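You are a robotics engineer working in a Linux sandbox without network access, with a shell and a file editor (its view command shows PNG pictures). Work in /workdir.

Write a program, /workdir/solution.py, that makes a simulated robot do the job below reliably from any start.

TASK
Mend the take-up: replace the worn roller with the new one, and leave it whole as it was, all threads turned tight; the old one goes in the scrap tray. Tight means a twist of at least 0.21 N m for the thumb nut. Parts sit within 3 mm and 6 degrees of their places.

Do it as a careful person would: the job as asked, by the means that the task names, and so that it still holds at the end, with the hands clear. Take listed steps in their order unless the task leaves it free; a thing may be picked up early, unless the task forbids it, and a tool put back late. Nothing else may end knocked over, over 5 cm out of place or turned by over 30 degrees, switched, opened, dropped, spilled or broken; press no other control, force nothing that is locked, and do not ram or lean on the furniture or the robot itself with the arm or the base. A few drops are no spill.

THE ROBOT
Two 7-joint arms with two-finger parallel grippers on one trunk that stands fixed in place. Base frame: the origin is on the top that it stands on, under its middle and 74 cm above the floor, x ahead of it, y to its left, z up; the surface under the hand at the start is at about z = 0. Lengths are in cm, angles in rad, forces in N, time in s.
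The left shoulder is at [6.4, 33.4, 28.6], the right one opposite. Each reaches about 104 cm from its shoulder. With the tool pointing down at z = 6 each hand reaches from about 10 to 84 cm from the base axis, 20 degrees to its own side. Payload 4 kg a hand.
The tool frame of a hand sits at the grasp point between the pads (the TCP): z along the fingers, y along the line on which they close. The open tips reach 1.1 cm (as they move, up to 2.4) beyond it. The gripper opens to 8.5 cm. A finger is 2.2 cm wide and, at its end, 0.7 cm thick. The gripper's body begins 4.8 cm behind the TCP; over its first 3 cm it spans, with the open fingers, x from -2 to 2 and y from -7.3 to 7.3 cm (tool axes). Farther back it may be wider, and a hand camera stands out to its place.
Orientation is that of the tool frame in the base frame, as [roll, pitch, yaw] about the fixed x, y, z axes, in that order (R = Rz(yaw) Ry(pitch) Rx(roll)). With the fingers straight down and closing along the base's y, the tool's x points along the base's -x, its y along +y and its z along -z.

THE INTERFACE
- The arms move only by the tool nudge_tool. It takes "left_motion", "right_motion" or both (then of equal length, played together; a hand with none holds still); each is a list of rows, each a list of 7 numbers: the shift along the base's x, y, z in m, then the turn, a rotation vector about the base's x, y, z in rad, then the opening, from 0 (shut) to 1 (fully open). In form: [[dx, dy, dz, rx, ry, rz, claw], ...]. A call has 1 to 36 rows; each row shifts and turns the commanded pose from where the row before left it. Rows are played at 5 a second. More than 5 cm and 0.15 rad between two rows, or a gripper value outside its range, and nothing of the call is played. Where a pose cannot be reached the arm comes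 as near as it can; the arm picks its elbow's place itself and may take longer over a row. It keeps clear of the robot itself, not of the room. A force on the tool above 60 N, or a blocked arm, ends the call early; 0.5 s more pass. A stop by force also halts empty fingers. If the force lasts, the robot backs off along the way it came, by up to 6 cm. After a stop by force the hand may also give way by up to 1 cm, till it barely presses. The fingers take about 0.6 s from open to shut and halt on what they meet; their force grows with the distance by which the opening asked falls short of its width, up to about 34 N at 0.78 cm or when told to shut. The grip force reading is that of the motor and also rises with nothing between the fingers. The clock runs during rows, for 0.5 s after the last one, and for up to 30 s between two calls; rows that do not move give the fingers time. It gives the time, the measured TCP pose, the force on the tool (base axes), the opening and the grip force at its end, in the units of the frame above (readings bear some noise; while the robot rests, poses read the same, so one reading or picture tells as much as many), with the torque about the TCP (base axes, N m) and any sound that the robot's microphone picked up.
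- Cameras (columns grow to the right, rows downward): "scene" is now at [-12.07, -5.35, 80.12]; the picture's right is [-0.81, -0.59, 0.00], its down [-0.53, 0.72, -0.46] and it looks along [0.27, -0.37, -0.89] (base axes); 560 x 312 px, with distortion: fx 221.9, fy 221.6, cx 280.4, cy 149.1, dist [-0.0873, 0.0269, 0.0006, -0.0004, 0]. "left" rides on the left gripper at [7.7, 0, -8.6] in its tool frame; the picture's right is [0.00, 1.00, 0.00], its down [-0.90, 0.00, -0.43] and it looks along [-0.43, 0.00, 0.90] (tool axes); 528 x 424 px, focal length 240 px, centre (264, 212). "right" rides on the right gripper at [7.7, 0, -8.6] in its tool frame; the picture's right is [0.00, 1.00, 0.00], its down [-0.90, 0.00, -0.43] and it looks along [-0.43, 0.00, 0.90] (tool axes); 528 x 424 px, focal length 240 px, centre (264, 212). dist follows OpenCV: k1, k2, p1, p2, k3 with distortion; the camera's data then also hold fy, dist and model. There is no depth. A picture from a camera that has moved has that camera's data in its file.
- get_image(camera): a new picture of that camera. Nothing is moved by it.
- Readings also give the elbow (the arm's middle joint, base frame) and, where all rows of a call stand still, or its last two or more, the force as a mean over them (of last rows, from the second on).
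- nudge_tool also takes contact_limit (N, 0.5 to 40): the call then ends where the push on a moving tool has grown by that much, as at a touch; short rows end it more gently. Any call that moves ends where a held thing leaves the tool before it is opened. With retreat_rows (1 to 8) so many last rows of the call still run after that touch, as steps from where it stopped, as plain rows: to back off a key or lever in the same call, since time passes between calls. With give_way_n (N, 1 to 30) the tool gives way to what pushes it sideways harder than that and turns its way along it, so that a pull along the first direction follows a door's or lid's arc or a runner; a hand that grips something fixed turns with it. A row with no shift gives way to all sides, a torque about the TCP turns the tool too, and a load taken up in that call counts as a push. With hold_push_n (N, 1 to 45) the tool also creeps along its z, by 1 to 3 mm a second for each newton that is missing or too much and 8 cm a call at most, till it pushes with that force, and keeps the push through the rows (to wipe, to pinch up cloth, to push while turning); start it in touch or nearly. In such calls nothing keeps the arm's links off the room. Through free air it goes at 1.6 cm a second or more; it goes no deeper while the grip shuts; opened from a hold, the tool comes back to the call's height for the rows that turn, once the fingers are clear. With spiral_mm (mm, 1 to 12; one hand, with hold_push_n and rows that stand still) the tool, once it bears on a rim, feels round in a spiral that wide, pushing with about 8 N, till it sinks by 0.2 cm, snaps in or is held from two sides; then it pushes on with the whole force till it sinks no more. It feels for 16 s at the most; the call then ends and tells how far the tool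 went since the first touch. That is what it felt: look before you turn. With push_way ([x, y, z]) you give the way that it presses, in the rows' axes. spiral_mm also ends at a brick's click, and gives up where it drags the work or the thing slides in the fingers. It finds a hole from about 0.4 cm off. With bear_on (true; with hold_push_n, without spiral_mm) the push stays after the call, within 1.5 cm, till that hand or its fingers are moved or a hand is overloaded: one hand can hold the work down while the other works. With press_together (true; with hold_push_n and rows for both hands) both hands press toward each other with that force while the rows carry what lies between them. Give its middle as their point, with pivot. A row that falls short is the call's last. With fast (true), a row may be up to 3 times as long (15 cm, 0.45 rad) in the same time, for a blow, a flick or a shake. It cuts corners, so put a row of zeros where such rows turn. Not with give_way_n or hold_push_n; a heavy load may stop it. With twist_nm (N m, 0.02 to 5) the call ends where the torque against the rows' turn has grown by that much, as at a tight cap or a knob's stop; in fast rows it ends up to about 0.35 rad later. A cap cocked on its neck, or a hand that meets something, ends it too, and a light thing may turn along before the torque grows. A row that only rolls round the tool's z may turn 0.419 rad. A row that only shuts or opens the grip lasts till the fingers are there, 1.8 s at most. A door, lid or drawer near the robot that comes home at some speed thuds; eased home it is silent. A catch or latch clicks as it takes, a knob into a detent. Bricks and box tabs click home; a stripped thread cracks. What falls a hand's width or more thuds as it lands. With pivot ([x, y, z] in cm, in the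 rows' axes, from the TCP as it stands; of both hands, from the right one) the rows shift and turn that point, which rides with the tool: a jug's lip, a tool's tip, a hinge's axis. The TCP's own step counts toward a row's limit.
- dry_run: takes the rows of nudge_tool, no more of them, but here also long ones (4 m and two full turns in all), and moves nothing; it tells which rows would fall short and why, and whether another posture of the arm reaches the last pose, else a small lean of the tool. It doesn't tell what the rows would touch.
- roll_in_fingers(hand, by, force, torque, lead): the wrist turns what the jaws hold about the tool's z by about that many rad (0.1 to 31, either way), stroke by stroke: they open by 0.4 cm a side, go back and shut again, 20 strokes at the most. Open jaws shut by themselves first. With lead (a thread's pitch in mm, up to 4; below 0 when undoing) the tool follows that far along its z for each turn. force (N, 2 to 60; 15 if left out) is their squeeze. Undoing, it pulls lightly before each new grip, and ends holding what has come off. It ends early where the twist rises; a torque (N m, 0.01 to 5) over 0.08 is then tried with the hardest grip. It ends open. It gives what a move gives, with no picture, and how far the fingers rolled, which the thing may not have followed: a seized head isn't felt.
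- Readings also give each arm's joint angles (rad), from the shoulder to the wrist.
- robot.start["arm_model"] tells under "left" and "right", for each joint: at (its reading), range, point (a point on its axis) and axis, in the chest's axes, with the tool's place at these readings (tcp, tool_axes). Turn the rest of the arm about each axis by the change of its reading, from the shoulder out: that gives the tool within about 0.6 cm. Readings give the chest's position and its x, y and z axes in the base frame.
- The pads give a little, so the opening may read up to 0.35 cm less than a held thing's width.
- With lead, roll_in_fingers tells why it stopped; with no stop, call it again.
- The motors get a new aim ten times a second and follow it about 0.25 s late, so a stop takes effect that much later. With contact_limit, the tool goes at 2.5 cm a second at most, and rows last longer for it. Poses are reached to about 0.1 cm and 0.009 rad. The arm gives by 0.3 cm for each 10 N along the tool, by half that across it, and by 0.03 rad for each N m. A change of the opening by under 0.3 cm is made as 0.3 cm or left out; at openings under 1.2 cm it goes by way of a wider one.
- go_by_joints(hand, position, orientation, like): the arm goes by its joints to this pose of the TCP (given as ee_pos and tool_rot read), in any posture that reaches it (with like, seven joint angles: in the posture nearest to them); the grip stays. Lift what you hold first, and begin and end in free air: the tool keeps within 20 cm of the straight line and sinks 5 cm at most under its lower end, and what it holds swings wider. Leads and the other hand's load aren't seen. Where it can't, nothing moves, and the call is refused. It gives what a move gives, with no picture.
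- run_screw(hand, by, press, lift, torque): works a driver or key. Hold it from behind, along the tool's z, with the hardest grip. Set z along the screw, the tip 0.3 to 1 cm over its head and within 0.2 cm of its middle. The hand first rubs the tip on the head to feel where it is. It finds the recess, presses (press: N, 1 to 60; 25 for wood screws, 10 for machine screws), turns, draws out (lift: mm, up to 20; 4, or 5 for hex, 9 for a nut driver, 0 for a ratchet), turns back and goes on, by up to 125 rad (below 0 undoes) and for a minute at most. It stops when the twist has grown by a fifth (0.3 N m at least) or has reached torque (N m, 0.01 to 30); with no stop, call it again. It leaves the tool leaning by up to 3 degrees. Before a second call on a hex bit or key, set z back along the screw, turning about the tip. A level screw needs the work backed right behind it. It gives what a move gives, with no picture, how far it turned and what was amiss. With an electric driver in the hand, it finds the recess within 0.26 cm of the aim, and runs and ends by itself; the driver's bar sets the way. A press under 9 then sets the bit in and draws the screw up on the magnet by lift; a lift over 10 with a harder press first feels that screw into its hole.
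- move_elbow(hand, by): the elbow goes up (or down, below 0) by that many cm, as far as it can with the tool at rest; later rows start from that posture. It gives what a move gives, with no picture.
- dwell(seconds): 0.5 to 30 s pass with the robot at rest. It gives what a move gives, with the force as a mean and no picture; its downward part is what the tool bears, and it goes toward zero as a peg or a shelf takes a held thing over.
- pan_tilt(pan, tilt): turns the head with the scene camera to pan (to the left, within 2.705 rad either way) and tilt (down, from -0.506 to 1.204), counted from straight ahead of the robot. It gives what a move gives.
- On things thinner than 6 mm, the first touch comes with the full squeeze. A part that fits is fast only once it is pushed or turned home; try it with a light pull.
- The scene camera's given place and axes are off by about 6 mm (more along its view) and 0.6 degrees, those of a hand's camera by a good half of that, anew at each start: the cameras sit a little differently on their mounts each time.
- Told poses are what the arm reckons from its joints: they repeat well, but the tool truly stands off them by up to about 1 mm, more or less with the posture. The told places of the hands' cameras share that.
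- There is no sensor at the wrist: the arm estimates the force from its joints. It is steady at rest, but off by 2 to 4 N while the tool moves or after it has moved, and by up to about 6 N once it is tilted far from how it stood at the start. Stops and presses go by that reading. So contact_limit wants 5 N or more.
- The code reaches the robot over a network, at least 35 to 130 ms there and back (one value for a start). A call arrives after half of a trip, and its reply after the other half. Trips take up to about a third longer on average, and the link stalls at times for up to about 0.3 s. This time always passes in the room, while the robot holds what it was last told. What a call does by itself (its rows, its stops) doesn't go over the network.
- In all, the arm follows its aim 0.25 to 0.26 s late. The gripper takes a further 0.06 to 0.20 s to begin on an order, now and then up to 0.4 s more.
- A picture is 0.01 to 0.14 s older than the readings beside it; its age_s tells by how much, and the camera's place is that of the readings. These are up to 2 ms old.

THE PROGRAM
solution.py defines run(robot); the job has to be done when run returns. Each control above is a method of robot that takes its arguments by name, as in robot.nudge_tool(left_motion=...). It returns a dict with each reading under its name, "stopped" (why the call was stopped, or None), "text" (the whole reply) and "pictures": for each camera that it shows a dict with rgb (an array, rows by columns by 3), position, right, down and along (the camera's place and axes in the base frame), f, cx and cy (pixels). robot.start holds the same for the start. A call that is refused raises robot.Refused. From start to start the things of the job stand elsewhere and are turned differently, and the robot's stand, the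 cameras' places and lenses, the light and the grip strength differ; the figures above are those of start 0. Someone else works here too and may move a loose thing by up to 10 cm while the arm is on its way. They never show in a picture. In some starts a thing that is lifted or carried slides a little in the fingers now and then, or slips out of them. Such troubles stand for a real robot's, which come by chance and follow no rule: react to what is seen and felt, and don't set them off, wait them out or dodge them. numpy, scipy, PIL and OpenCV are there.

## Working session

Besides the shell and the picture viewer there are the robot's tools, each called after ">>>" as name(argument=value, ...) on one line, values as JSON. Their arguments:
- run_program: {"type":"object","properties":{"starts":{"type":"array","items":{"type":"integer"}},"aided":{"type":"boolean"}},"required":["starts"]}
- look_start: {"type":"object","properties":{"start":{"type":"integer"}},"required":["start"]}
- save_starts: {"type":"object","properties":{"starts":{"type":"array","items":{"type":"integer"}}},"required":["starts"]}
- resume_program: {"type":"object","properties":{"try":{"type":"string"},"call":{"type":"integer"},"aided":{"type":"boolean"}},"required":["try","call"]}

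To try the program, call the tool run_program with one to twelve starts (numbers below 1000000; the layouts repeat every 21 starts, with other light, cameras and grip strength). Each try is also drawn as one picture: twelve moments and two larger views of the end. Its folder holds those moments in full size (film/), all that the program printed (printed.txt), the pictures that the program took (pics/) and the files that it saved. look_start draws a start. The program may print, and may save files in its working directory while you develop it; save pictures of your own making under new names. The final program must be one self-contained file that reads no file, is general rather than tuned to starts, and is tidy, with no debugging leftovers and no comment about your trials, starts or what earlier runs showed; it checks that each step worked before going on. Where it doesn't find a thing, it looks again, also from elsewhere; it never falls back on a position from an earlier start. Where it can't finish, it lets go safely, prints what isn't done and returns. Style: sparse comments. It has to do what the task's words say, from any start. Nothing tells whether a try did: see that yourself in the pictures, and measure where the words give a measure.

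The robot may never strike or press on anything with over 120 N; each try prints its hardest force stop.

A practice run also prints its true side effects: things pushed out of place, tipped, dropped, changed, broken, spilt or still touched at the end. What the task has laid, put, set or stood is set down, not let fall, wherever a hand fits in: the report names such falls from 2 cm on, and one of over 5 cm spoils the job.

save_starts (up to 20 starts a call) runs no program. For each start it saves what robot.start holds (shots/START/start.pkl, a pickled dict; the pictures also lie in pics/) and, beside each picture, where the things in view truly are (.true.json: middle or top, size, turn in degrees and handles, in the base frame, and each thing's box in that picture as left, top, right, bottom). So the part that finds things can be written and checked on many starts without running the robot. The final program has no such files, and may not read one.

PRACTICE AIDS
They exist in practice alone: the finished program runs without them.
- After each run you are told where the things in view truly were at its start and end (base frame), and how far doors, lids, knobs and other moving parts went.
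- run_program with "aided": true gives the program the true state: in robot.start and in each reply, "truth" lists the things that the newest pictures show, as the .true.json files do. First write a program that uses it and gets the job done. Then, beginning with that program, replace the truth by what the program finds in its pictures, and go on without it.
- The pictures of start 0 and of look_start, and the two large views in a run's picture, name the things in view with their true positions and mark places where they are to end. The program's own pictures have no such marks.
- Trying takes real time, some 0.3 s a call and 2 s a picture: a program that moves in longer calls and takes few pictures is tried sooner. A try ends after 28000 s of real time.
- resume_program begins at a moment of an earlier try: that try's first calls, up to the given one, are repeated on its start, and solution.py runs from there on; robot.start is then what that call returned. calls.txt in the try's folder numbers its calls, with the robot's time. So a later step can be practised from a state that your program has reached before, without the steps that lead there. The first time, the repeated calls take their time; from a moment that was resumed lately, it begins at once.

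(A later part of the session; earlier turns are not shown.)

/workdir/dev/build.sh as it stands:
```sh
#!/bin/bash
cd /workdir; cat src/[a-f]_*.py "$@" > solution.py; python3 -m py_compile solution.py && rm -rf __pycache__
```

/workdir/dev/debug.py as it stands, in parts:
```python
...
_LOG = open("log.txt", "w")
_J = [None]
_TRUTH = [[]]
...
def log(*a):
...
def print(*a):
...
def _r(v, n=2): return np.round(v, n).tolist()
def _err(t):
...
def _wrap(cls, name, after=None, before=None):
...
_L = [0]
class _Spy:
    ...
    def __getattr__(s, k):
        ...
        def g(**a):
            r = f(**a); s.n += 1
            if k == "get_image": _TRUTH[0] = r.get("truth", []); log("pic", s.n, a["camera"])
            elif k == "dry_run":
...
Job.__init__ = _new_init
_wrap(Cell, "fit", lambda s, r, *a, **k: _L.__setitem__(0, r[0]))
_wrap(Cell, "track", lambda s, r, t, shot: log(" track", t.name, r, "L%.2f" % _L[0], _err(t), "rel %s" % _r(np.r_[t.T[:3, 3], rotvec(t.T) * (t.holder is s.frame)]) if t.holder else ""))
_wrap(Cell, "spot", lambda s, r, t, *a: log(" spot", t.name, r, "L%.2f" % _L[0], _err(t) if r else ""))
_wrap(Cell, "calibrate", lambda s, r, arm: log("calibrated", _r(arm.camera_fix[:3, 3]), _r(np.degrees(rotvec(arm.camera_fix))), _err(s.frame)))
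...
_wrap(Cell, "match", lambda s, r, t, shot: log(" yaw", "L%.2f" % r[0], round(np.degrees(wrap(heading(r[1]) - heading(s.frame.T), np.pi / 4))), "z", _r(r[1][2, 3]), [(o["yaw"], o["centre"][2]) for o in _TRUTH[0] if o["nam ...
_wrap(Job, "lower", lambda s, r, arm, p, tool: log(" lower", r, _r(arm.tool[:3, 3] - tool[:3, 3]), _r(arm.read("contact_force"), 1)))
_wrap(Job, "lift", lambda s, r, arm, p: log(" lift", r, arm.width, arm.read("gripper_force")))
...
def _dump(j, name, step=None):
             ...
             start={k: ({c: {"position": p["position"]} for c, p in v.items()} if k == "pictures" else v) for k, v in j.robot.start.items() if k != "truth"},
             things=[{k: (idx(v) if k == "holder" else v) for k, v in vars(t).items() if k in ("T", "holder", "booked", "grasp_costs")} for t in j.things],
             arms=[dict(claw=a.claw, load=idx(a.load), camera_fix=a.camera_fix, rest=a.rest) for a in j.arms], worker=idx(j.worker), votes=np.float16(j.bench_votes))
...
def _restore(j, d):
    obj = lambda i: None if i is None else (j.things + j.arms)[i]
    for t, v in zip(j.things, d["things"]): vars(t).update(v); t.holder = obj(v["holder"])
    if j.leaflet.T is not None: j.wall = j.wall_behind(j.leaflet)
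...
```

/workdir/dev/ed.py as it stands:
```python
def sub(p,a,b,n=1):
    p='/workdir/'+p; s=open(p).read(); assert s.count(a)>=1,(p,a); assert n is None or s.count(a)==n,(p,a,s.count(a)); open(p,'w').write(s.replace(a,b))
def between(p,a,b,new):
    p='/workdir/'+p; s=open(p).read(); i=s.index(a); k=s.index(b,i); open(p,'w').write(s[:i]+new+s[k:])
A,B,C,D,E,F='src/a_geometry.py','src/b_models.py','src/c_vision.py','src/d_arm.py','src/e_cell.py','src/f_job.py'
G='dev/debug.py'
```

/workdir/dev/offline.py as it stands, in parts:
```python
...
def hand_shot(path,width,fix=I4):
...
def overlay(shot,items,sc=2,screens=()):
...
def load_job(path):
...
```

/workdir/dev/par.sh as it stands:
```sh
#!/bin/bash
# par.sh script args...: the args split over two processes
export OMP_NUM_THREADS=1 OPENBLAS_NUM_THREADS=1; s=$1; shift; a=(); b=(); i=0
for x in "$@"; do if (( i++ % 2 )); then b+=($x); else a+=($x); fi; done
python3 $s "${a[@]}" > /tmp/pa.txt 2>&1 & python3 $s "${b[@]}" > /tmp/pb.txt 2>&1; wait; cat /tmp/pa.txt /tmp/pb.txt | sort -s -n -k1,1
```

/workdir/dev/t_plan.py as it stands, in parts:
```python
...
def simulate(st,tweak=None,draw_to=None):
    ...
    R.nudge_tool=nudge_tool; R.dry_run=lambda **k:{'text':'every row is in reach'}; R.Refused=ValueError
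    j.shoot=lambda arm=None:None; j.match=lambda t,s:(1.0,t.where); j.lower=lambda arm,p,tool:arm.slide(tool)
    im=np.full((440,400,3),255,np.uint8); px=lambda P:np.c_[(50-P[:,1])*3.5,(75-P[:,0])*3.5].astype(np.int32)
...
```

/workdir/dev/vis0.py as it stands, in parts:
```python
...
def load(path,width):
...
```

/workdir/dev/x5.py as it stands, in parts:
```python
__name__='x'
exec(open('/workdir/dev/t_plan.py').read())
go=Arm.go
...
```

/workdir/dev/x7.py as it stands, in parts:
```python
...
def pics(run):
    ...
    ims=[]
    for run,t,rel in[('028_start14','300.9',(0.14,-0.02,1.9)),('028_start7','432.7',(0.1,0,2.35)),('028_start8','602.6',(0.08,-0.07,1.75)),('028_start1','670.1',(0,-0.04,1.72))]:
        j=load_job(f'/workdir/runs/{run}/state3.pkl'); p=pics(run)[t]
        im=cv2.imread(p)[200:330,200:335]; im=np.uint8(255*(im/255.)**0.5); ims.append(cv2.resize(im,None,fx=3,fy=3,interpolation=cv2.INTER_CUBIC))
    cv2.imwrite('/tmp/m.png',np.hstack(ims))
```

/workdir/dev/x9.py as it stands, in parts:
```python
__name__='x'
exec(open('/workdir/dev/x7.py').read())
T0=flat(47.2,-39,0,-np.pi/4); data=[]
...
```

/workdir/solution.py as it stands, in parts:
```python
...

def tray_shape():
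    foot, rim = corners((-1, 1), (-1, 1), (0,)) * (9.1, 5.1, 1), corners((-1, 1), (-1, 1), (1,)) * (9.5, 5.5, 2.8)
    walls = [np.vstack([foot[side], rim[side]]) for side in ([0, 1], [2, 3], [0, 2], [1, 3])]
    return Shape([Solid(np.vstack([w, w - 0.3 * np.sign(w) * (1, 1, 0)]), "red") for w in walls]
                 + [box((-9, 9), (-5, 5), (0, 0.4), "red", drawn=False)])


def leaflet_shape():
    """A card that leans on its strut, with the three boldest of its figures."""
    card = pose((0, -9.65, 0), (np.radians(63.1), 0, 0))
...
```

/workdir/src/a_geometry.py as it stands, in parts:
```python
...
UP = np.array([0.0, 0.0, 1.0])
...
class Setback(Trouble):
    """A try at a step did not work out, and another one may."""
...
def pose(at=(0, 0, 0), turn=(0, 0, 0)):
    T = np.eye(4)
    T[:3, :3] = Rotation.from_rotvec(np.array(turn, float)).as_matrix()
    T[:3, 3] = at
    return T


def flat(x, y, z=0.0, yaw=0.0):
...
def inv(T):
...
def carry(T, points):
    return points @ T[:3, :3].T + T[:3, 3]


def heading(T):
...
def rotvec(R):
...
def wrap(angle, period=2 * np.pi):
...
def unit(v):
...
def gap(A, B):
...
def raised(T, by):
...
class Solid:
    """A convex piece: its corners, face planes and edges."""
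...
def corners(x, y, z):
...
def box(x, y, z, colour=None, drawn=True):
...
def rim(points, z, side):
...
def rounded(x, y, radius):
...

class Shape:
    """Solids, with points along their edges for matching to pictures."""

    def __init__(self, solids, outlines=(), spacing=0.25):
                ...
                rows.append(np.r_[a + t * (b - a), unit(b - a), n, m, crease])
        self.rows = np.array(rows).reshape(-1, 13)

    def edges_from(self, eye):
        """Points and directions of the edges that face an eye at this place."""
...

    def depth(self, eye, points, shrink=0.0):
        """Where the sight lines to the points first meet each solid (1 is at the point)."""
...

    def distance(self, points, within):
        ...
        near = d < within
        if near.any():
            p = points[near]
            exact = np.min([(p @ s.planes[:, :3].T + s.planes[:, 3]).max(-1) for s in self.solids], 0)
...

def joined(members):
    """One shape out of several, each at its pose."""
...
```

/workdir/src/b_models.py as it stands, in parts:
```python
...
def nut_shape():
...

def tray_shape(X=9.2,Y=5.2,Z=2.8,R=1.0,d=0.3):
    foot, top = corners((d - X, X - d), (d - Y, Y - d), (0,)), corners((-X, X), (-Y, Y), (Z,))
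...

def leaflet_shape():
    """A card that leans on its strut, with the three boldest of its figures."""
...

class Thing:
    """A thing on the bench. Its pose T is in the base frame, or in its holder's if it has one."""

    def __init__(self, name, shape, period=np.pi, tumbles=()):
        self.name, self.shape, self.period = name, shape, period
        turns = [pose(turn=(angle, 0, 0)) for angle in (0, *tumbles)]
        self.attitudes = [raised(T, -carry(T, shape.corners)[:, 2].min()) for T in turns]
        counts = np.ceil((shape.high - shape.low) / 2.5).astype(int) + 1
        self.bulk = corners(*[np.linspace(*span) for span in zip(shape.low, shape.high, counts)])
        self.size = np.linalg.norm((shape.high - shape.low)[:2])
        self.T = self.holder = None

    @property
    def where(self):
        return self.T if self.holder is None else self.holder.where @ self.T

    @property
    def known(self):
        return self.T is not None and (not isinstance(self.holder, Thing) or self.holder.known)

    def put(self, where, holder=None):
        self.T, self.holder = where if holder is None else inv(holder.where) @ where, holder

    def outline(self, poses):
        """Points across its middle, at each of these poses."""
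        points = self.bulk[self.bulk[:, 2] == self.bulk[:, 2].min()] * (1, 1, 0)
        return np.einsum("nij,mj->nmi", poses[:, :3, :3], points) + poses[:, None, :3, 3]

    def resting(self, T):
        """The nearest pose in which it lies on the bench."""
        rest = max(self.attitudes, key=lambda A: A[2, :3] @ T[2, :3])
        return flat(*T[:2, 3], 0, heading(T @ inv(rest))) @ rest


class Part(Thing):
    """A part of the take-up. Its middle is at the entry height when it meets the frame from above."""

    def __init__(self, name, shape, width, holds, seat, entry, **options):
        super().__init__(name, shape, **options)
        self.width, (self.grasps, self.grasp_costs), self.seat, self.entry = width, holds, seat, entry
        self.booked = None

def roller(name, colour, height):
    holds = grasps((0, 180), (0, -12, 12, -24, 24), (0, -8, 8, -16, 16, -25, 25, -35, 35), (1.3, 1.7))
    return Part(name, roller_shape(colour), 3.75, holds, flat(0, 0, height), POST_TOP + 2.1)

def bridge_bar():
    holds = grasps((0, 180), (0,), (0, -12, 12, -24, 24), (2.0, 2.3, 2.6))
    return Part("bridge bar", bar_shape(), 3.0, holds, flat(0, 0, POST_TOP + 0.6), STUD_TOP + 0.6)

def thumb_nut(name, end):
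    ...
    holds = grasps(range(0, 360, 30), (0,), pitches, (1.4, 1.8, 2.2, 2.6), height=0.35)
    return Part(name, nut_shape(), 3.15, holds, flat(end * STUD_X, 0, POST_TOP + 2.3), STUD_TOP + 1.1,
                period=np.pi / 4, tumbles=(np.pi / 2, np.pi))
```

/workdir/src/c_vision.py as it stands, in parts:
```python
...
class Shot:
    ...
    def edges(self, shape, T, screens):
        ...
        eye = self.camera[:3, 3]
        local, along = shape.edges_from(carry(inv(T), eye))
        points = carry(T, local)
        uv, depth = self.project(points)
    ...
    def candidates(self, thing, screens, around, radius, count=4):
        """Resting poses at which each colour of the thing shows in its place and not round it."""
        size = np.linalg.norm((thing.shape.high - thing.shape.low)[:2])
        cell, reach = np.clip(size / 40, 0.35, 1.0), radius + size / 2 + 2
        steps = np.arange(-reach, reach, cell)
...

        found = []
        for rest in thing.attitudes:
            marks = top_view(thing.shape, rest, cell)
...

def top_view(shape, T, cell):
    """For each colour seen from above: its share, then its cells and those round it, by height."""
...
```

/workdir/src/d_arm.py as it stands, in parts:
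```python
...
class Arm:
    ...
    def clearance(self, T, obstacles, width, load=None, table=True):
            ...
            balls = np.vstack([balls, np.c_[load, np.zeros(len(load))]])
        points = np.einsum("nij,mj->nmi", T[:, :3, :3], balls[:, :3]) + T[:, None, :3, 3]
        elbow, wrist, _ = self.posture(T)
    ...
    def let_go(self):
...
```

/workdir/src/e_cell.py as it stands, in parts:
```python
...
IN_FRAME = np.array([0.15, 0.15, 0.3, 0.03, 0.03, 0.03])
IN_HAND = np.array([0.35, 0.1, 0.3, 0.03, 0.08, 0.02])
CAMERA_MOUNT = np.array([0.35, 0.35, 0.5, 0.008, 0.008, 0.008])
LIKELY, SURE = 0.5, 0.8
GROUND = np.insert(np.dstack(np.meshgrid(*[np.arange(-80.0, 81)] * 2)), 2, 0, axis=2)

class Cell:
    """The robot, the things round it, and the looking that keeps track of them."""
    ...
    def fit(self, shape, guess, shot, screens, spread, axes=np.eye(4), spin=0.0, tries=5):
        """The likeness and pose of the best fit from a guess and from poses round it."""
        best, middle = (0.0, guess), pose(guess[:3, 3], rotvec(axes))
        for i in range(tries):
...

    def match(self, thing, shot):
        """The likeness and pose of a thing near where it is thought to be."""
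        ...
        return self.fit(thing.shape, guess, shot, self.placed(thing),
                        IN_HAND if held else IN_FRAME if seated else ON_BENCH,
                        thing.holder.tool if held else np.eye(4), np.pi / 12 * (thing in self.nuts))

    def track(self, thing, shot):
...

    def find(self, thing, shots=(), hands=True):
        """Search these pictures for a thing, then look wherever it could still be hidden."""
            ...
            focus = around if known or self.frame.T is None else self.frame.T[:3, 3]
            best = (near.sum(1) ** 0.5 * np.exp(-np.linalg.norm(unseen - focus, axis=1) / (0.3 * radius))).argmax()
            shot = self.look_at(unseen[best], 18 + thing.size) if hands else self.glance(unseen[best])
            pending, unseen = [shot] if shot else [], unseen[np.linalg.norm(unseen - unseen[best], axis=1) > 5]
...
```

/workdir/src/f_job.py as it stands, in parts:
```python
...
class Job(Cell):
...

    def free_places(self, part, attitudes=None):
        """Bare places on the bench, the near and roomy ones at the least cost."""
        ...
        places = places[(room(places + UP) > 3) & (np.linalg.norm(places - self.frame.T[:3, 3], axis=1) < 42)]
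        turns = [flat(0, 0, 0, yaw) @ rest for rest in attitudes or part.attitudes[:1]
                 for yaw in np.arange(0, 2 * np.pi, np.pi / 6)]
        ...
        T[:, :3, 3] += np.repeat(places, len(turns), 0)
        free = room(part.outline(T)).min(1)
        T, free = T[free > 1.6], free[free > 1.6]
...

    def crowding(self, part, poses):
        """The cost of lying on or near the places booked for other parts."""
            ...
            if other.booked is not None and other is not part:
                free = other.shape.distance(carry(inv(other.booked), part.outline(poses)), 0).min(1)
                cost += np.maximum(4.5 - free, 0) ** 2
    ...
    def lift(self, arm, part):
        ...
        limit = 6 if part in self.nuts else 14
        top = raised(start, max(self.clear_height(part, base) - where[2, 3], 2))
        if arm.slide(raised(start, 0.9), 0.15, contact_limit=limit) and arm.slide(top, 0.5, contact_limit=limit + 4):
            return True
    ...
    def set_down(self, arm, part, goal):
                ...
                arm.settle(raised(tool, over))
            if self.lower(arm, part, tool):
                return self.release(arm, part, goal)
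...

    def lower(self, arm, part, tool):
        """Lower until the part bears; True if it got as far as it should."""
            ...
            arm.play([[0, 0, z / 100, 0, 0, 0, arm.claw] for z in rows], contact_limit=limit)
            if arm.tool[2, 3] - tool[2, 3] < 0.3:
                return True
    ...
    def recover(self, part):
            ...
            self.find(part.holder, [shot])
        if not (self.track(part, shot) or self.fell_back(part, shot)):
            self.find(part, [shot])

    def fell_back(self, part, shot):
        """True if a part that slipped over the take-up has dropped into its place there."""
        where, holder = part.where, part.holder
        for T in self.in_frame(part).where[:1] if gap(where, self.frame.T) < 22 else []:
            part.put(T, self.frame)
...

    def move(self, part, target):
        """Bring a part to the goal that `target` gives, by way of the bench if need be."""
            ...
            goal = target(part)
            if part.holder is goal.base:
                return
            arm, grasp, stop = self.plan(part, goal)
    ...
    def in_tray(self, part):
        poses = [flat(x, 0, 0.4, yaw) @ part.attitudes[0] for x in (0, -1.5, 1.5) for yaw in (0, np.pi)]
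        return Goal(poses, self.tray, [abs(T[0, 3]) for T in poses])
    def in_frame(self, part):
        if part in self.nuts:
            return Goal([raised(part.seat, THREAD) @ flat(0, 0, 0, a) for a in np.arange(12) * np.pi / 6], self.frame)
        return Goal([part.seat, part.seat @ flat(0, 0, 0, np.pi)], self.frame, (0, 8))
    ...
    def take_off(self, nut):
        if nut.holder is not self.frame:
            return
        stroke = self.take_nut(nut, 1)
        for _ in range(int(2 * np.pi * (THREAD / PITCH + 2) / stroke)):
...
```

```bash
cd /workdir && cat > /tmp/e.py <<'EOF'
exec(open('/workdir/dev/ed.py').read())
between(B,'def tray_shape(','def leaflet_shape():','''def tray_shape():
    foot, top = corners((-8.75, 8.75), (-4.75, 4.75), (0,)), corners((-9.25, 9.25), (-5.25, 5.25), (2.8,))
    walls = [np.vstack([foot[side], top[side]]) for side in ([0, 1], [2, 3], [0, 2], [1, 3])]
    solids = [Solid(np.vstack([w, w - 0.4 * np.sign(w) * (1, 1, 0)]), "red", drawn=False) for w in walls]
    return Shape(solids + [box((-8.7, 8.7), (-4.7, 4.7), (0, 0.4), "red", drawn=False)],
                 rim(rounded(9.25, 5.25, 1), 2.8, 1) + rim(rounded(8.75, 4.75, 1), 0, -1))


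''')
sub(A,'''    T = np.eye(4)
    T[:3, :3] = Rotation.from_rotvec(np.array(turn, float)).as_matrix()
    T[:3, 3] = at
    return T
''','''    """One pose, or one for each row of `turn`."""
    R = Rotation.from_rotvec(np.array(turn, float)).as_matrix()
    T = np.zeros((*R.shape[:-2], 4, 4))
    T[..., :3, :3], T[..., :3, 3], T[..., 3, 3] = R, at, 1
    return T
''')
sub(A,'''    return points @ T[:3, :3].T + T[:3, 3]
''','''    """Points moved by one pose, or by each of a stack of poses."""
    return points @ T[..., :3, :3].swapaxes(-1, -2) + (T[:3, 3] if T.ndim == 2 else T[:, None, :3, 3])
''')
sub(A,'''        self.rows = np.array(rows).reshape(-1, 13)
''','''        self.rows = np.array(rows).reshape(-1, 13)
        self.sparse = np.random.default_rng(0).permutation(self.rows)[:240]
''')
between(A,'    def edges_from(self, eye):','    def depth(self','')
sub(A,'class Shape:','''def facing(rows, eye):
    """Which edge points face an eye at this place, or at each of these places."""
    a, b = (eye @ n.T > (rows[:, :3] * n).sum(1) for n in (rows[:, 6:9], rows[:, 9:12]))
    return np.where(rows[:, 12] > 0, a | b, a != b)


class Shape:''')
sub(C,'''        local, along = shape.edges_from(carry(inv(T), eye))
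''','''        rows = shape.rows[facing(shape.rows, carry(inv(T), eye))]
        local, along = rows[:, :3], rows[:, 3:6]
''')
between(C,'        found = []\n        for rest in thing.attitudes:','def top_view','''        marks = top_view(thing.shape, thing.rest, cell)
        yaws = np.arange(0, thing.period, np.clip(4 * cell / thing.size, 0.1, 0.5))
        scores = np.array([sum(share * (1 + vote(colour, inside, yaw)) * (1 - vote(colour, around_it, yaw)) / 4
                               for colour, share, inside, around_it in marks) for yaw in yaws])
        score, turn = scores.max(0), yaws[scores.argmax(0)]
        peaks = (score == cv2.dilate(score, np.ones((5, 5)))) & (score > 0.33)
        peaks &= np.linalg.norm(places - around[:2], axis=2) < radius
        found = [(s, flat(*p, 0, a) @ thing.rest) for s, p, a in zip(score[peaks], places[peaks], turn[peaks])]
        return sorted(found, key=lambda f: -f[0])[:count]

    @functools.cached_property
    def edge_distances(self):
        """For each of eight directions, how far each pixel is from an edge that runs that way."""
        dx, dy = (cv2.Sobel(self.tone, -1, *order) for order in ((1, 0), (0, 1)))
        way = np.take_along_axis(np.arctan2(dx, -dy), np.hypot(dx, dy).argmax(2)[..., None], 2)[..., 0]
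        lines = cv2.Canny(np.uint8(250 * self.tone), 22, 40, L2gradient=True) > 0
        return np.array([cv2.distanceTransform(np.uint8(~lines | (np.abs(wrap(way - a, np.pi)) > 0.33)), cv2.DIST_L2, 3)
                         for a in np.arange(8) * np.pi / 8])

    def rough_likeness(self, shape, poses, colour, nearest, blur):
        """A quick likeness for many poses; edges may be off by about `blur` cm."""
        rows = shape.sparse
        i, k = np.nonzero(facing(rows, carry(inv(poses), self.camera[None, :3, 3])[:, 0]))
        uv, depth = self.project(carry(poses, rows[:, :3])[i, k])
        du, dv = (self.project(carry(poses, rows[:, :3] + 0.05 * rows[:, 3:6])[i, k])[0] - uv).T
        seen = self.shows(uv, depth, nearest)
        u, v = np.rint(uv[seen]).astype(int).T
        distance = self.edge_distances[np.rint(np.arctan2(dv, du)[seen] * 8 / np.pi).astype(int) % 8, v, u]
        hits = np.exp(-distance / np.maximum(blur * self.f / depth[seen], 1))
        outline = np.bincount(i[seen], hits, len(poses)) / np.bincount(i, 0.25 + 0.75 * seen, len(poses))
        uv, depth = self.project(carry(poses, 0.75 * rows[:40, :3]))
        return outline * (1 + (sample(colour, uv) * self.shows(uv, depth, nearest)).mean(1)) / 2

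    def askew_candidates(self, thing, screens, around, radius, rng):
        """Poses at any height and tilt that fit, found by trying many and bettering the best."""
        shape, nearest = thing.shape, self.depths(screens) + 1.5
        colour = np.max([self.signs[c] for c in set(shape.colours)], 0)
        wild = rng.choice([0, 0.25, 1], (400, 1000, 1))
        places = np.r_[around[:2], 0] + rng.normal(0, 0.4 * radius, (400, 1000, 3)) * (1, 1, 0)
        places += UP * (thing.rest[2, 3] + np.abs(rng.normal(0, 7 * wild)))
        uv, depth = self.project(places)
        likely = np.flatnonzero((sample(colour, uv) > 0) & self.shows(uv, depth, nearest))
        if not len(likely):
            return []
        seeds = rng.choice(likely, 24000)
        spin, tilt = UP * rng.uniform(-np.pi, np.pi, (24000, 1)), rng.normal(0, 0.8 * wild.flat[seeds], (3, 24000)).T
        poses = pose(places.reshape(-1, 3)[seeds], spin) @ pose(turn=tilt) @ rng.choice(thing.tumbled, 24000)
        for count, blur in ((300, 0.7), (200, 0.6), (120, 0.45), (80, 0.3), (50, 0.2), (30, 0.15), (20, 0.1)):
            poses = poses.reshape(-1, 16, 4, 4)
            scores = np.concatenate([self.rough_likeness(shape, chunk.reshape(-1, 4, 4), colour, nearest, blur)
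                                     for chunk in np.array_split(poses, 12)]).reshape(-1, 16)
            top = np.argsort(-scores.max(1))[:count]
            best = poses[top, scores[top].argmax(1)]
            poses, steps = np.repeat(best, 16, 0), blur * np.tile(np.linspace(0, 1, 16), count)[:, None]
            sight = unit(poses[:, :3, 3] - self.camera[:3, 3])
            turns = pose(turn=rng.normal(0, steps * thing.looseness))
            poses[:, :3, 3] += rng.normal(0, 0.8 * steps * np.ones(3)) + rng.normal(0, 3 * steps) * sight
            poses = poses @ turns
        return best


''')
sub(C,'''        size = np.linalg.norm((thing.shape.high - thing.shape.low)[:2])
        cell, reach = np.clip(size / 40, 0.35, 1.0), radius + size / 2 + 2''','''        cell, reach = np.clip(thing.size / 40, 0.35, 1.0), radius + thing.size / 2 + 2''')
between(B,'class Thing:','def roller(name','''class Thing:
    """A thing on the bench. Its pose T is in the base frame, or in its holder's if it has one."""

    def __init__(self, name, shape, period=np.pi):
        self.name, self.shape, self.period = name, shape, period
        self.rest = pose(-shape.low * UP)
        self.size = np.linalg.norm((shape.high - shape.low)[:2])
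        self.T = self.holder = None

    @property
    def where(self):
        return self.T if self.holder is None else self.holder.where @ self.T

    @property
    def known(self):
        return self.T is not None and (not isinstance(self.holder, Thing) or self.holder.known)

    @property
    def askew(self):
        return self.holder is None and not np.allclose(self.T, self.resting(self.T))

    def put(self, where, holder=None):
        self.T, self.holder = where if holder is None else inv(holder.where) @ where, holder

    def resting(self, T):
        """The nearest pose in which it lies flat on the bench."""
        return flat(*T[:2, 3], 0, heading(T)) @ self.rest


class Part(Thing):
    """A part of the take-up. Its middle is at the entry height when it meets the frame from above.

    It looks the same after each of its `rolls` about its length.
    """

    tumbled = pose(turn=np.radians([(0, 0, 0)] * 3 + [(45, 0, 0), (90, 0, 0), (180, 0, 0), (0, 90, 0)]))

    def __init__(self, name, shape, width, holds, seat, entry, rolls=1, **options):
        super().__init__(name, shape, **options)
        self.width, (self.grasps, self.grasp_costs), self.seat, self.entry = width, holds, seat, entry
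        self.rolls = pose(turn=corners(np.arange(rolls) * 2 * np.pi / rolls, (0,), (0,)))
        counts = np.ceil((shape.high - shape.low) / 2.5).astype(int) + 1
        self.bulk = corners(*[np.linspace(*span) for span in zip(shape.low, shape.high, counts)])
        self.outline = self.bulk[self.bulk[:, 2] == shape.low[2]] * (1, 1, 0)
        self.looseness = 0.8 / np.sqrt((shape.high ** 2).sum() - shape.high ** 2)
        self.stops, self.booked = [self.rest], None

    def upright(self, T):
        return max(T @ self.rolls, key=lambda same: same[2, 2])


''')
sub(B,'flat(0, 0, height), POST_TOP + 2.1)','flat(0, 0, height), POST_TOP + 2.1, rolls=4)')
sub(B,'(0, -8, 8, -16, 16, -25, 25, -35, 35), (1.3, 1.7))','(0, -8, 8, -16, 16, -25, 25, -35, 35, -45, 45), (1.3, 1.7))')
sub(B,'STUD_TOP + 0.6)','STUD_TOP + 0.6, rolls=2)')
sub(B,'''    return Part(name, nut_shape(), 3.15, holds, flat(end * STUD_X, 0, POST_TOP + 2.3), STUD_TOP + 1.1,
                period=np.pi / 4, tumbles=(np.pi / 2, np.pi))''','''    seat = flat(end * STUD_X, 0, POST_TOP + 2.3)
    nut = Part(name, nut_shape(), 3.15, holds, seat, STUD_TOP + 1.1, period=np.pi / 4)
    nut.stops += [pose(1.55 * UP, (np.pi / 2, 0, 0))]
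    return nut''')
sub(F,'part.outline(T)','carry(T, part.outline)'); sub(F,'part.outline(poses)','carry(poses, part.outline)')
sub(F,'part.attitudes[:1]','[part.rest]'); sub(F,'part.attitudes[0]','part.rest'); sub(F,'part.attitudes','part.stops',None)
sub(D,'np.einsum("nij,mj->nmi", T[:, :3, :3], balls[:, :3]) + T[:, None, :3, 3]','carry(T, balls[:, :3])')
between(E,'    def match(self, thing, shot):','    def find(self','''    def possible(self, thing, T):
        """True if a thing at this pose rests on something and is not inside anything."""
        points = carry(T, thing.shape.sparse[:, :3])
        gaps = np.min([points[:, 2]] + [s.distance(carry(inv(at), points), 2) for s, at in self.screens(thing)], 0)
        return gaps.min() < 0.9 and (gaps < -0.5).mean() < 0.06

    def fit_loose(self, thing, guess, shot, askew, tries=5):
        """The likeness and pose of a thing that nothing holds, lying flat or askew."""
        model = self.whole() if thing is self.frame else thing
        likeness, T = self.fit(model.shape, guess if askew else thing.resting(guess), shot, self.screens(thing),
                               np.r_[0.5, 0.5, 0.5, 0.3 * thing.looseness] if askew else ON_BENCH, guess,
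                               np.pi / 12 * (thing in self.nuts), tries)
        T = thing.upright(T) if askew else thing.resting(T)
        return (likeness - 0.07 * askew) * (thing not in self.parts or self.possible(thing, T)), T

    def match(self, thing, shot):
        """The likeness and pose of a thing near where it is thought to be."""
        if thing.holder is None:
            found = self.fit_loose(thing, thing.T, shot, False)
            if thing in self.parts and (thing.askew or found[0] < SURE):
                return best(found, self.fit_loose(thing, thing.T, shot, True))
            return found
        held = thing.holder in self.arms
        return self.fit(thing.shape, thing.where, shot, self.placed(thing),
                        IN_HAND if held else IN_FRAME if thing.holder is self.frame else IN_TRAY,
                        thing.holder.where, np.pi / 12 * (thing in self.nuts))

    def track(self, thing, shot):
        """Bring a thing's pose up to date; False if the picture does not show it near there."""
        likeness, T = self.match(thing, shot)
        if thing.holder is self.frame:
            return likeness > LIKELY and gap(T, thing.where) < 0.6 and T[2, 2] > np.cos(0.1)
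        if likeness > LIKELY:
            thing.put(T, thing.holder)
        return likeness > LIKELY

    def spot(self, thing, shots, around, radius):
        """Search pictures for a thing, first lying flat on the bench and then, if it is a part, askew."""
        model, screens, finds = self.whole() if thing is self.frame else thing, self.screens(thing), []
        for shot in shots:
            for score, guess in shot.candidates(model, screens, around, radius):
                likeness, T = self.fit_loose(thing, guess, shot, False, 3)
                finds.append((likeness * (likeness > LIKELY) * (0.5 + 0.5 * score), T))
                if likeness > SURE:
                    break
            else:
                near = thing in self.parts and thing.known and gap(shot.camera, pose(around)) < 55
                for guess in shot.askew_candidates(thing, screens, around, radius, self.rng) if near else []:
                    likeness, T = best(*[self.fit_loose(thing, thing.upright(guess), shot, askew, 1) for askew in (0, 1)])
                    finds.append((likeness * (likeness > FAIR), T))
        score, T = best((0, None), *finds)
        if score == 0:
            return False
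        if thing.known and thing.period == np.pi and T[:3, 0] @ thing.where[:3, 0] < 0:
            T = T @ flat(0, 0, 0, np.pi)
        thing.put(T)
        return True

''')
sub(E,'LIKELY, SURE = 0.5, 0.8','LIKELY, FAIR, SURE = 0.5, 0.62, 0.8')
sub(E,'IN_HAND = ','IN_TRAY = np.array([0.6, 0.6, 0.3, 0.02, 0.02, 0.06])\nIN_HAND = ')
sub(E,'class Cell:','''def best(*finds):
    return max(finds, key=lambda find: find[0])


class Cell:''')
between(E,'        best, middle = (0.0, guess)','    def possible','''        found, middle = (0.0, guess), pose(guess[:3, 3], rotvec(axes))
        for i in range(tries):
            off = self.rng.normal(0, spread) * (i > 0)
            start = middle @ pose(off[:3], off[3:]) @ inv(middle) @ guess @ flat(0, 0, 0, spin * i)
            T = refine(shape, start, [shot], screens, spread, axes=axes)[0]
            found = best(found, (shot.likeness(shape, T, screens), T))
            if found[0] > SURE and (i >= 2 or not spin):
                break
        return found

''')
sub(E,'''ON_BENCH, guess,
''','''ON_BENCH,
                               guess if askew else np.eye(4),
''')
sub(E,'''            best = (near.sum(1)''','''            i = (near.sum(1)'''); sub(E,'unseen[best]','unseen[i]',3)
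EOF
python3 /tmp/e.py && cat dev/t_start.py && cat > dev/x10.py <<'EOF'
__name__='x'
exec(open('/workdir/dev/x7.py').read())
ims=[]
for run,state,t,name,around,w in(('028_start14',4,'417.8','steel',(-6,-22,14),0),('028_start14',4,'433.7','steel',(-6,-22,14),8.5),('028_start7',3,'471.2','bar',(16.8,-19,16),5.2),('028_start7',3,'480.8','bar',(16.8,-19,16),8.5),('028_start1',3,'374.1','bar',(26,-27,6),5.2),('028_start7',5,'631.0','worn',(36,-47,6),6)):
    j=load_job(f'/workdir/runs/{run}/state{state}.pkl'); p=pics(run)[t]; part=getattr(j,name); part.put(flat(*around))
    s=hand_shot(p,w or 6,j.arms['right' in p].camera_fix); t0=time.time()
    c=s.askew_candidates(part,j.screens(part),np.array(around),30,j.rng); t1=time.time()
    r=[j.fit_loose(part,part.upright(g),s,1,1) for g in c]
    print(run,t,'%.1fs %.1fs'%(t1-t0,time.time()-t1),[round(float(x[0]),2) for x in r],best(*r)[1][:3,3].round(1),best(*r)[1][2,:3].round(2))
    t0=time.time(); print('   ',j.spot(part,[s],np.array(around),30),part.T[:3,3].round(1),part.askew,'%.1fs'%(time.time()-t0))
    ims.append(overlay(s,[(part.shape,part.T)],1))
cv2.imwrite('/tmp/m.png',np.vstack([np.hstack(ims[:3]),np.hstack(ims[3:])]))
EOF
export OMP_NUM_THREADS=1 OPENBLAS_NUM_THREADS=1; sed -i 's/for k, v in vars(t).items() if k in ("T", "holder", "booked", "grasp_costs")/for k, v in vars(t).items() if k in ("T", "holder", "booked")/; s/vars(t).update(v); t.holder/vars(t).update({k: x for k, x in v.items() if k != "grasp_costs"}); t.holder/' dev/debug.py; python3 dev/x10.py
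```

```text
exec(open('/workdir/dev/offline.py').read())
things=[Thing('take-up leaflet',leaflet_shape(),period=2*np.pi),Thing('take-up frame',whole_shape()),Thing('scrap tray',tray_shape()),Thing('new roller',roller_shape('blue'))]
for st in map(int,sys.argv[2:]):
    shots=start_shots(st); t=truth(st); line=f'{st:2d}'
    for i,th in enumerate(things):
        if str(i) not in sys.argv[1]: continue
        scr=[(o.shape,t[o.name]) for o in things[:i]]; res=[]
        for cam in('scene','left','right'):
            s=shots[cam]
            for sc,T in s.candidates(th,scr,np.array([25,-10]),55,3):
                T2=refine(th.shape,T,[s],scr,(1,1,.3,.01,.01,.1))[0]
                res.append((s.likeness(th.shape,T2,scr),sc,gap(T2,t[th.name]),np.degrees(wrap(heading(T2)-heading(t[th.name]),th.period)),cam[0]))
        key=lambda r:r[0]*r[1]
        good=[r for r in res if r[2]<2.5 and abs(r[3])<6]; bad=[r for r in res if r not in good]
        line+=' |'+(' %.2f %.2f %.1f %2.0f%s'%max(good,key=key) if good else ' -'+' '*16)+(' B%.2f %.2f %2.0f'%max(bad,key=key)[:3] if bad and key(max(bad,key=key))>0.1 else ' '*14)
    print(line)
028_start14 417.8 1.1s 0.8s [0.81, 0.81, 0.8, 0.8, 0.8, 0.0, 0.8, 0.8, 0.0, 0.0, 0.8, 0.0, 0.21, 0.45, 0.19, 0.79, 0.49, 0.63, 0.67, 0.72] [-11.2 -25.1   2. ] [ 0.01 -0.01  1.  ]
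    True [-11.2 -25.1   2.1] False 4.3s
028_start14 433.7 1.1s 0.7s [0.74, 0.77, 0.73, 0.77, 0.75, 0.76, 0.0, 0.0, 0.0, 0.74, 0.77, 0.0, 0.76, 0.77, 0.0, 0.76, 0.0, 0.75, 0.48, 0.58] [-11.3 -25.1   2.1] [0.01 0.   1.  ]
    True [-11.3 -25.1   2.1] False 4.4s
028_start7 471.2 1.6s 0.5s [0.9, 0.0, 0.0, 0.0, 0.0, 0.0, 0.89, 0.0, 0.0, 0.0, 0.0, 0.91, 0.0, 0.0, 0.0, 0.0, 0.78, 0.0, 0.0, 0.0] [ 17.3 -12.    1.4] [0.01 1.   0.09]
    True [ 17.2 -12.    1.6] True 3.0s
028_start7 480.8 1.6s 0.5s [0.0, 0.0, 0.0, 0.0, 0.0, 0.0, 0.0, 0.0, -0.0, 0.0, 0.0, 0.9, 0.0, 0.0, -0.0, 0.0, 0.0, 0.0, 0.0, 0.88] [ 17.2 -12.    1.2] [0.03 1.   0.01]
    True [ 16.5 -12.5   0.6] False 3.0s
028_start1 374.1 1.6s 0.5s [0.0, 0.88, 0.0, 0.87, 0.0, 0.0, 0.5, 0.89, 0.74, 0.89, 0.69, 0.67, 0.7, 0.0, 0.85, 0.75, 0.0, 0.89, 0.88, 0.85] [ 26.2 -26.2   0.7] [-0.01 -0.01  1.  ]
    True [ 26.2 -26.2   0.6] False 0.1s
028_start7 631.0 1.2s 0.7s [0.77, 0.77, 0.77, 0.6, 0.77, 0.77, 0.77, 0.77, 0.77, 0.77, 0.77, 0.77, 0.77, 0.77, 0.77, 0.77, 0.0, 0.77, 0.77, 0.77] [ 35.5 -48.    1.6] [-0.01 -0.01  1.  ]
    True [ 35.6 -48.    2.1] False 1.7s
```

View /tmp/m.png

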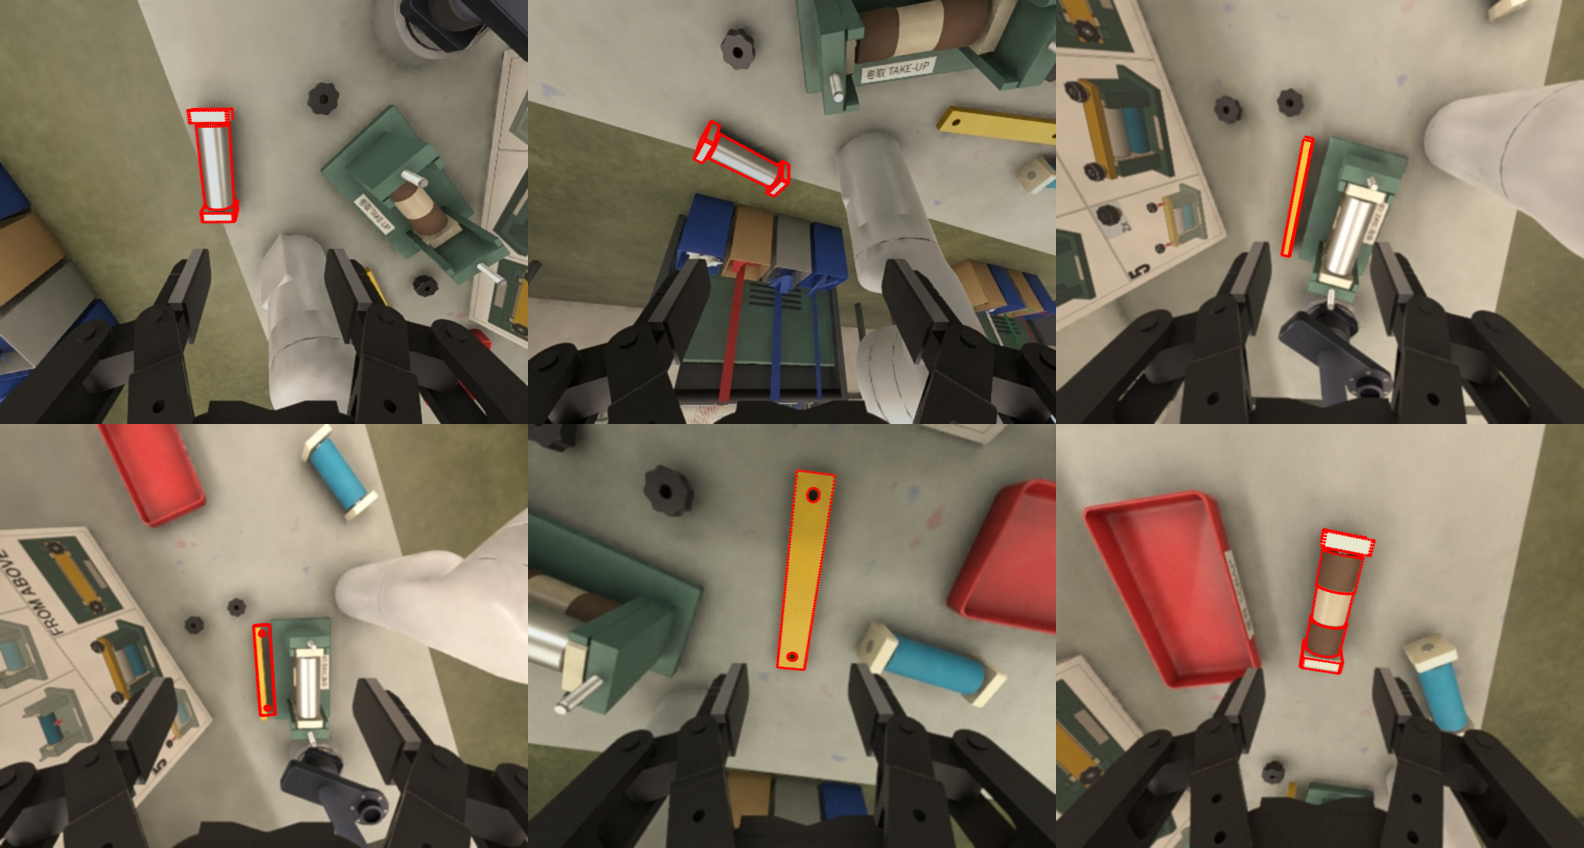

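```bash
cd /workdir && cat > /tmp/e.py <<'EOF'
exec(open('/workdir/dev/ed.py').read())
sub(A,'def joined(members):','''def distances(points, members, within=2.0):
    """How far each point is from the nearest of these (shape, pose) pairs."""
    return np.min([shape.distance(carry(inv(T), points), within) for shape, T in members], 0)


def joined(members):''')
sub(A,'''        if near.any():
            p = points[near]''','''        if near.any():
            p = points[near]''')
sub(C,'''    def rough_likeness(self, shape, poses, colour, nearest, blur):
        """A quick likeness for many poses; edges may be off by about `blur` cm."""''','''    def rough_likeness(self, shape, poses, screens, colour, nearest, blur):
        """A quick likeness for many poses, less for those that float or sink in; `blur` is the leeway in cm."""''')
sub(C,'''        return outline * (1 + (sample(colour, uv) * self.shows(uv, depth, nearest)).mean(1)) / 2
''','''        colours = (1 + (sample(colour, uv) * self.shows(uv, depth, nearest)).mean(1)) / 2
        footing = heights(carry(poses, rows[:40, :3]), screens).min(1)
        return outline * colours * np.exp(-np.maximum(np.abs(footing - 0.25) - 0.55, 0) / 4)
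''')
sub(C,'''self.rough_likeness(shape, chunk.reshape(-1, 4, 4), colour, nearest, blur)
                                     for chunk in np.array_split(poses, 12)]).reshape(-1, 16)''','''self.rough_likeness(shape, chunk, screens, colour, nearest, blur)
                                     for chunk in np.array_split(poses.reshape(-1, 4, 4), 12)]).reshape(-1, 16)''')
sub(A,'def joined(members):','''def heights(points, members):
    """The same, with the bench top counted in."""
    return np.minimum(points[..., 2], distances(points, members))


def joined(members):''')
between(E,'        points = carry(T, thing.shape.sparse[:, :3])','        return gaps.min()','''        gaps = heights(carry(T, thing.shape.sparse[:, :3]), self.screens(thing))
''')
sub(B,'self.stops, self.booked = [self.rest], None','self.stops, self.booked, self.slot = [self.rest], None, seat')
sub(B,'''    nut.stops += [pose(1.55 * UP, (np.pi / 2, 0, 0))]
''','''    nut.slot = raised(seat, THREAD)
    nut.stops += [pose(1.55 * UP, (np.pi / 2, 0, 0))]
''')
sub(B,'''    It looks the same after each of its `rolls` about its length.
''','''    It comes to rest there at its slot and is fast at its seat. It looks the same after each of its rolls.
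''')
sub(F,'raised(part.seat, THREAD) @ flat','part.slot @ flat')
sub(E,'''    def spot(self, thing''','''    def is_home(self, part, shot):
        """True if a part is in its place in the take-up, or has dropped back into it."""
        before = part.T, part.holder
        if part.holder is not self.frame:
            part.T, part.holder = part.slot, self.frame
        if self.track(part, shot):
            return True
        part.T, part.holder = before
        return False

    def spot(self, thing''')
sub(E,'''        for shot in shots:
            for score, guess in shot.candidates''','''        for shot in shots:
            lost = thing in self.parts and thing.known
            if lost and gap(pose(around), self.frame.T) < 24 and self.is_home(thing, shot):
                return True
            for score, guess in shot.candidates''')
sub(E,'near = thing in self.parts and thing.known and gap','near = lost and gap')
sub(E,'''        thing.put(T)
        return True
''','''        thing.put(T)
        if thing in self.parts and self.tray.known:
            if (np.abs(carry(inv(self.tray.T) @ T, thing.outline)) < self.tray.shape.high + (0, 0, 0.3)).all():
                thing.put(T, self.tray)
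        return True
''')
between(F,'        if not (self.track(part, shot) or self.fell_back','    def move(self','''        self.find(part, [shot])

    def lies_well(self, part):
        return not part.askew and self.room(part)(carry(part.T, part.outline)).min() > 1

''')
sub(F,'''            if part.holder is goal.base:
                return''','''            if part.holder is goal.base and (goal.base or self.lies_well(part)):
                return''')
between(F,'    def free_places(self','    def crowding','''    def room(self, part):
        """A measure of how far points are from all other things."""
        return functools.partial(distances, members=self.fixtures + self.wall + self.placed(part), within=7)

    def free_places(self, part, attitudes=None):
        """Bare places on the bench: those that are near, roomy and far from its edge cost least."""
        margins, room = self.bench_margins(), self.room(part)
        places = GROUND[::2, ::2][margins[::2, ::2] > 4]
        places = places[(room(places + UP) > 3) & (np.linalg.norm(places - self.frame.T[:3, 3], axis=1) < 42)]
        turns = [flat(0, 0, 0, yaw) @ rest for rest in attitudes or [part.rest]
                 for yaw in np.arange(0, 2 * np.pi, np.pi / 6)]
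        T = np.tile(turns, (len(places), 1, 1))
        T[:, :3, 3] += np.repeat(places, len(turns), 0)
        outline = carry(T, part.outline)
        free, edge = room(outline).min(1), sample(margins, (outline - GROUND[0, 0])[..., :2]).min(1)
        way = np.linalg.norm(T[:, :2, 3] - part.where[:2, 3], axis=1)
        cost = 0.12 * way + 0.4 * np.maximum(4.5 - free, 0) ** 2 + 0.12 * np.maximum(11 - edge, 0) ** 2
        good = (free > 1.6) & (edge > 3)
        return Goal(T[good], costs=cost[good] + self.crowding(part, T[good]))

''')
sub(F,'''        top = raised(start, max(self.clear_height(part, base) - where[2, 3], 2))
''','''        rise = max(self.clear_height(part, base) - where[2, 3], 2)
        while rise < 15 and distances(carry(raised(where, rise), part.bulk), self.placed(part)).min() < 0.8:
            rise += 1
        top = raised(start, rise)
''')
sub(F,'''            if self.lower(arm, part, tool):''','''            if self.lower(arm, tool, 0.3 if seated else 0.8):''')
sub(F,'def lower(self, arm, part, tool):','def lower(self, arm, tool, leeway):')
sub(F,'tool[2, 3] < 0.3:','tool[2, 3] < leeway:')
sub(F,'''        if nut.holder is not self.frame:
            return
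        stroke''','''        if nut.holder is not self.frame:
            return self.move(nut, self.free_places)
        stroke''')
sub(G,'lambda s, r, arm, p, tool: log(" lower"','lambda s, r, arm, tool, p: log(" lower"')
sub('dev/t_plan.py','lambda arm,p,tool:','lambda arm,tool,p:')
sub(G,'''log("pic", s.n, a["camera"])''','''log("pic", s.n, a["camera"]); _TL.write(__import__("json").dumps(dict(t=r.get("time_s"), truth=_TRUTH[0], widths=[x.width for x in _J[0].arms])) + "\\n"); _TL.flush()''')
sub(G,'_J = [None]','_TL = open("truth.jsonl", "w")\n_J = [None]')
sub(G,'''_err(t) if r else ""))''','''_err(t) if r else "", "ASKEW" if r and t.askew else "", t.holder.name if r and t.holder else ""))''')
sub(G,'''_wrap(Cell, "fit", lambda s, r, *a, **k: _L.__setitem__(0, r[0]))''','''_wrap(Cell, "fit_loose", lambda s, r, *a, **k: _L.__setitem__(0, max(_L[0], r[0])))
_wrap(Cell, "match", lambda s, r, *a, **k: _L.__setitem__(0, r[0]))
_wrap(Cell, "spot", before=lambda s, *a: _L.__setitem__(0, 0))''')
EOF
python3 /tmp/e.py && cat > dev/drop.py <<'EOF'


# ---- practice only: let go of loads in mid-carry
import sys as _sys
_DR = np.random.default_rng(_SEED)
_DROPS = {}
_play = Arm.play
def _drop_play(self, rows, **o):
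    f = _sys._getframe(1); who = f.f_code.co_name; up = f.f_back.f_code.co_name
    p = _P if who == "go" else _P * 0.15 if (who, up) == ("slide", "lift") else 0
    if self.load and len(rows) > 3 and _DR.random() < p and _DROPS.get((self.load.name, _K[0]), 0) < _MAX:
        _DROPS[self.load.name, _K[0]] = _DROPS.get((self.load.name, _K[0]), 0) + 1
        k = int(_DR.integers(1, len(rows) - 1)); claw = (self.load.width + 1.5) / 8.5
        rows = rows[:k] + [r[:6] + [claw] for r in rows[k:k + 3]]
        part, self.load = self.load, None
        _play(self, rows, **o)
        self.load = part; log("DROP", part.name, who, k, "at", _r(part.where[:3, 3], 1))
        raise Setback(f"the {self.let_go().name} was dropped for practice")
    return _play(self, rows, **o)
Arm.play = _drop_play
_K = [0]
_wrap(Job, "persist", before=lambda *a: _K.__setitem__(0, _K[0] + 1))
_steps2 = Job.steps
Job.steps = lambda self: ((n, f) for n, f in _steps2(self) if not any(w in n for w in _SKIP))
EOF
export OMP_NUM_THREADS=1 OPENBLAS_NUM_THREADS=1; python3 dev/x10.py; dev/par.sh dev/t_plan.py 0 7 14 16 8 2
```

```text
028_start14 417.8 2.1s 0.6s [0.81, 0.8, 0.8, 0.81, 0.78, 0.8, 0.8, 0.81, 0.62, 0.6, 0.8, 0.6, 0.79, 0.56, 0.69, 0.58, 0.49, 0.0, -0.02, 0.8] [-11.2 -25.1   2. ] [-0.01  0.    1.  ]
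    True [-11.2 -25.1   2.1] False 4.7s
028_start14 433.7 1.8s 0.7s [0.77, 0.76, 0.77, 0.77, 0.56, 0.75, 0.77, 0.77, 0.76, 0.0, 0.76, 0.74, 0.76, 0.77, 0.0, 0.75, 0.75, 0.0, 0.77, 0.76] [-11.3 -25.1   2.1] [0.01 0.   1.  ]
    True [-11.3 -25.1   2.1] False 4.7s
028_start7 471.2 2.8s 0.6s [0.91, 0.91, 0.85, 0.81, 0.9, 0.86, 0.9, 0.77, 0.87, 0.82, 0.91, 0.85, 0.9, 0.9, 0.84, 0.91, 0.83, 0.88, 0.84, 0.84] [ 17.2 -12.    1.5] [0.02 1.   0.09]
    True [ 17.3 -12.    1.5] True 4.6s
028_start7 480.8 3.0s 0.7s [0.9, 0.83, 0.84, 0.83, 0.89, 0.9, 0.9, 0.87, 0.9, 0.74, 0.89, 0.85, 0.86, 0.86, 0.86, 0.85, 0.0, 0.0, 0.0, 0.9] [ 17.4 -12.3   2.5] [ 0.06 -1.    0.07]
    True [ 17.3 -12.3   2.2] True 4.7s
028_start1 374.1 2.5s 0.7s [0.89, 0.88, 0.87, 0.84, 0.74, 0.88, 0.79, 0.69, 0.83, 0.74, 0.89, 0.74, 0.74, 0.69, 0.7, 0.74, 0.85, 0.7, 0.74, 0.88] [ 26.2 -26.2   0.7] [0.01 0.01 1.  ]
    True [ 26.2 -26.2   0.6] False 0.3s
028_start7 631.0 2.0s 0.7s [0.77, 0.77, 0.77, 0.77, 0.77, 0.77, 0.77, 0.77, 0.77, 0.77, 0.77, 0.76, 0.77, 0.77, 0.77, 0.77, 0.76, 0.77, 0.77, 0.77] [ 35.5 -48.    1.6] [0.01 0.01 1.  ]
    True [ 35.6 -48.    2.1] False 2.1s
0 BBBBB 157 firL0/0 67 secL0/0 briL0/0 steL0/0 worL0/0 worR0/0 newR0/0 newL0/0 steL0/0 briL0/0 secL0/0 -67 firL0/0 -157 24s
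2 BBBBB 67 firL0/0 157 secL0/0 briL0/0 steL0/0 worL0/0 worR0/0 newR25/25 newL0/0 steL0/0 briL0/0 secL0/0 -157 firL0/0 -112 26s
7 BBBBB 157 firL0/0 67 secL0/0 briL0/0 steL0/0 worL0/0 worR0/0 newL24/24 steL0/0 briL0/0 secL0/0 -67 firL0/0 -157 23s
8 BBBBB 157 firR0/0 157 secR0/0 briR0/0 steR8/8 worR12/12 newL0/0 newR14/14 steR8/8 briR0/0 secR0/0 -157 firR0/0 -157 17s
14 BBBBB 157 firL0/0 157 secL0/0 briL0/0 steL8/8 worL14/14 worR0/0 newR0/0 newL14/14 steL8/8 briL0/0 secL0/0 -157 firL0/0 -157 13s
16 BBBBB 157 firL0/0 157 secL0/0 briL0/0 steL0/0 worL0/0 worR0/0 newR8/8 newL0/0 steL0/0 briL0/0 secL0/0 -157 firL0/0 -157 18s
```

```bash
cd /workdir && cat > dev/dropbuild.sh <<'EOF'
#!/bin/bash
# dropbuild.sh seed p max skipwords
echo "_SEED=None; _P=$2; _MAX=$3; _SKIP='$4'.split()" > /tmp/dp.py
/workdir/dev/build.sh dev/debug.py /tmp/dp.py dev/drop.py
EOF
chmod +x dev/dropbuild.sh; dev/dropbuild.sh 1 0.6 2 screw
```

```text
(no output)
```

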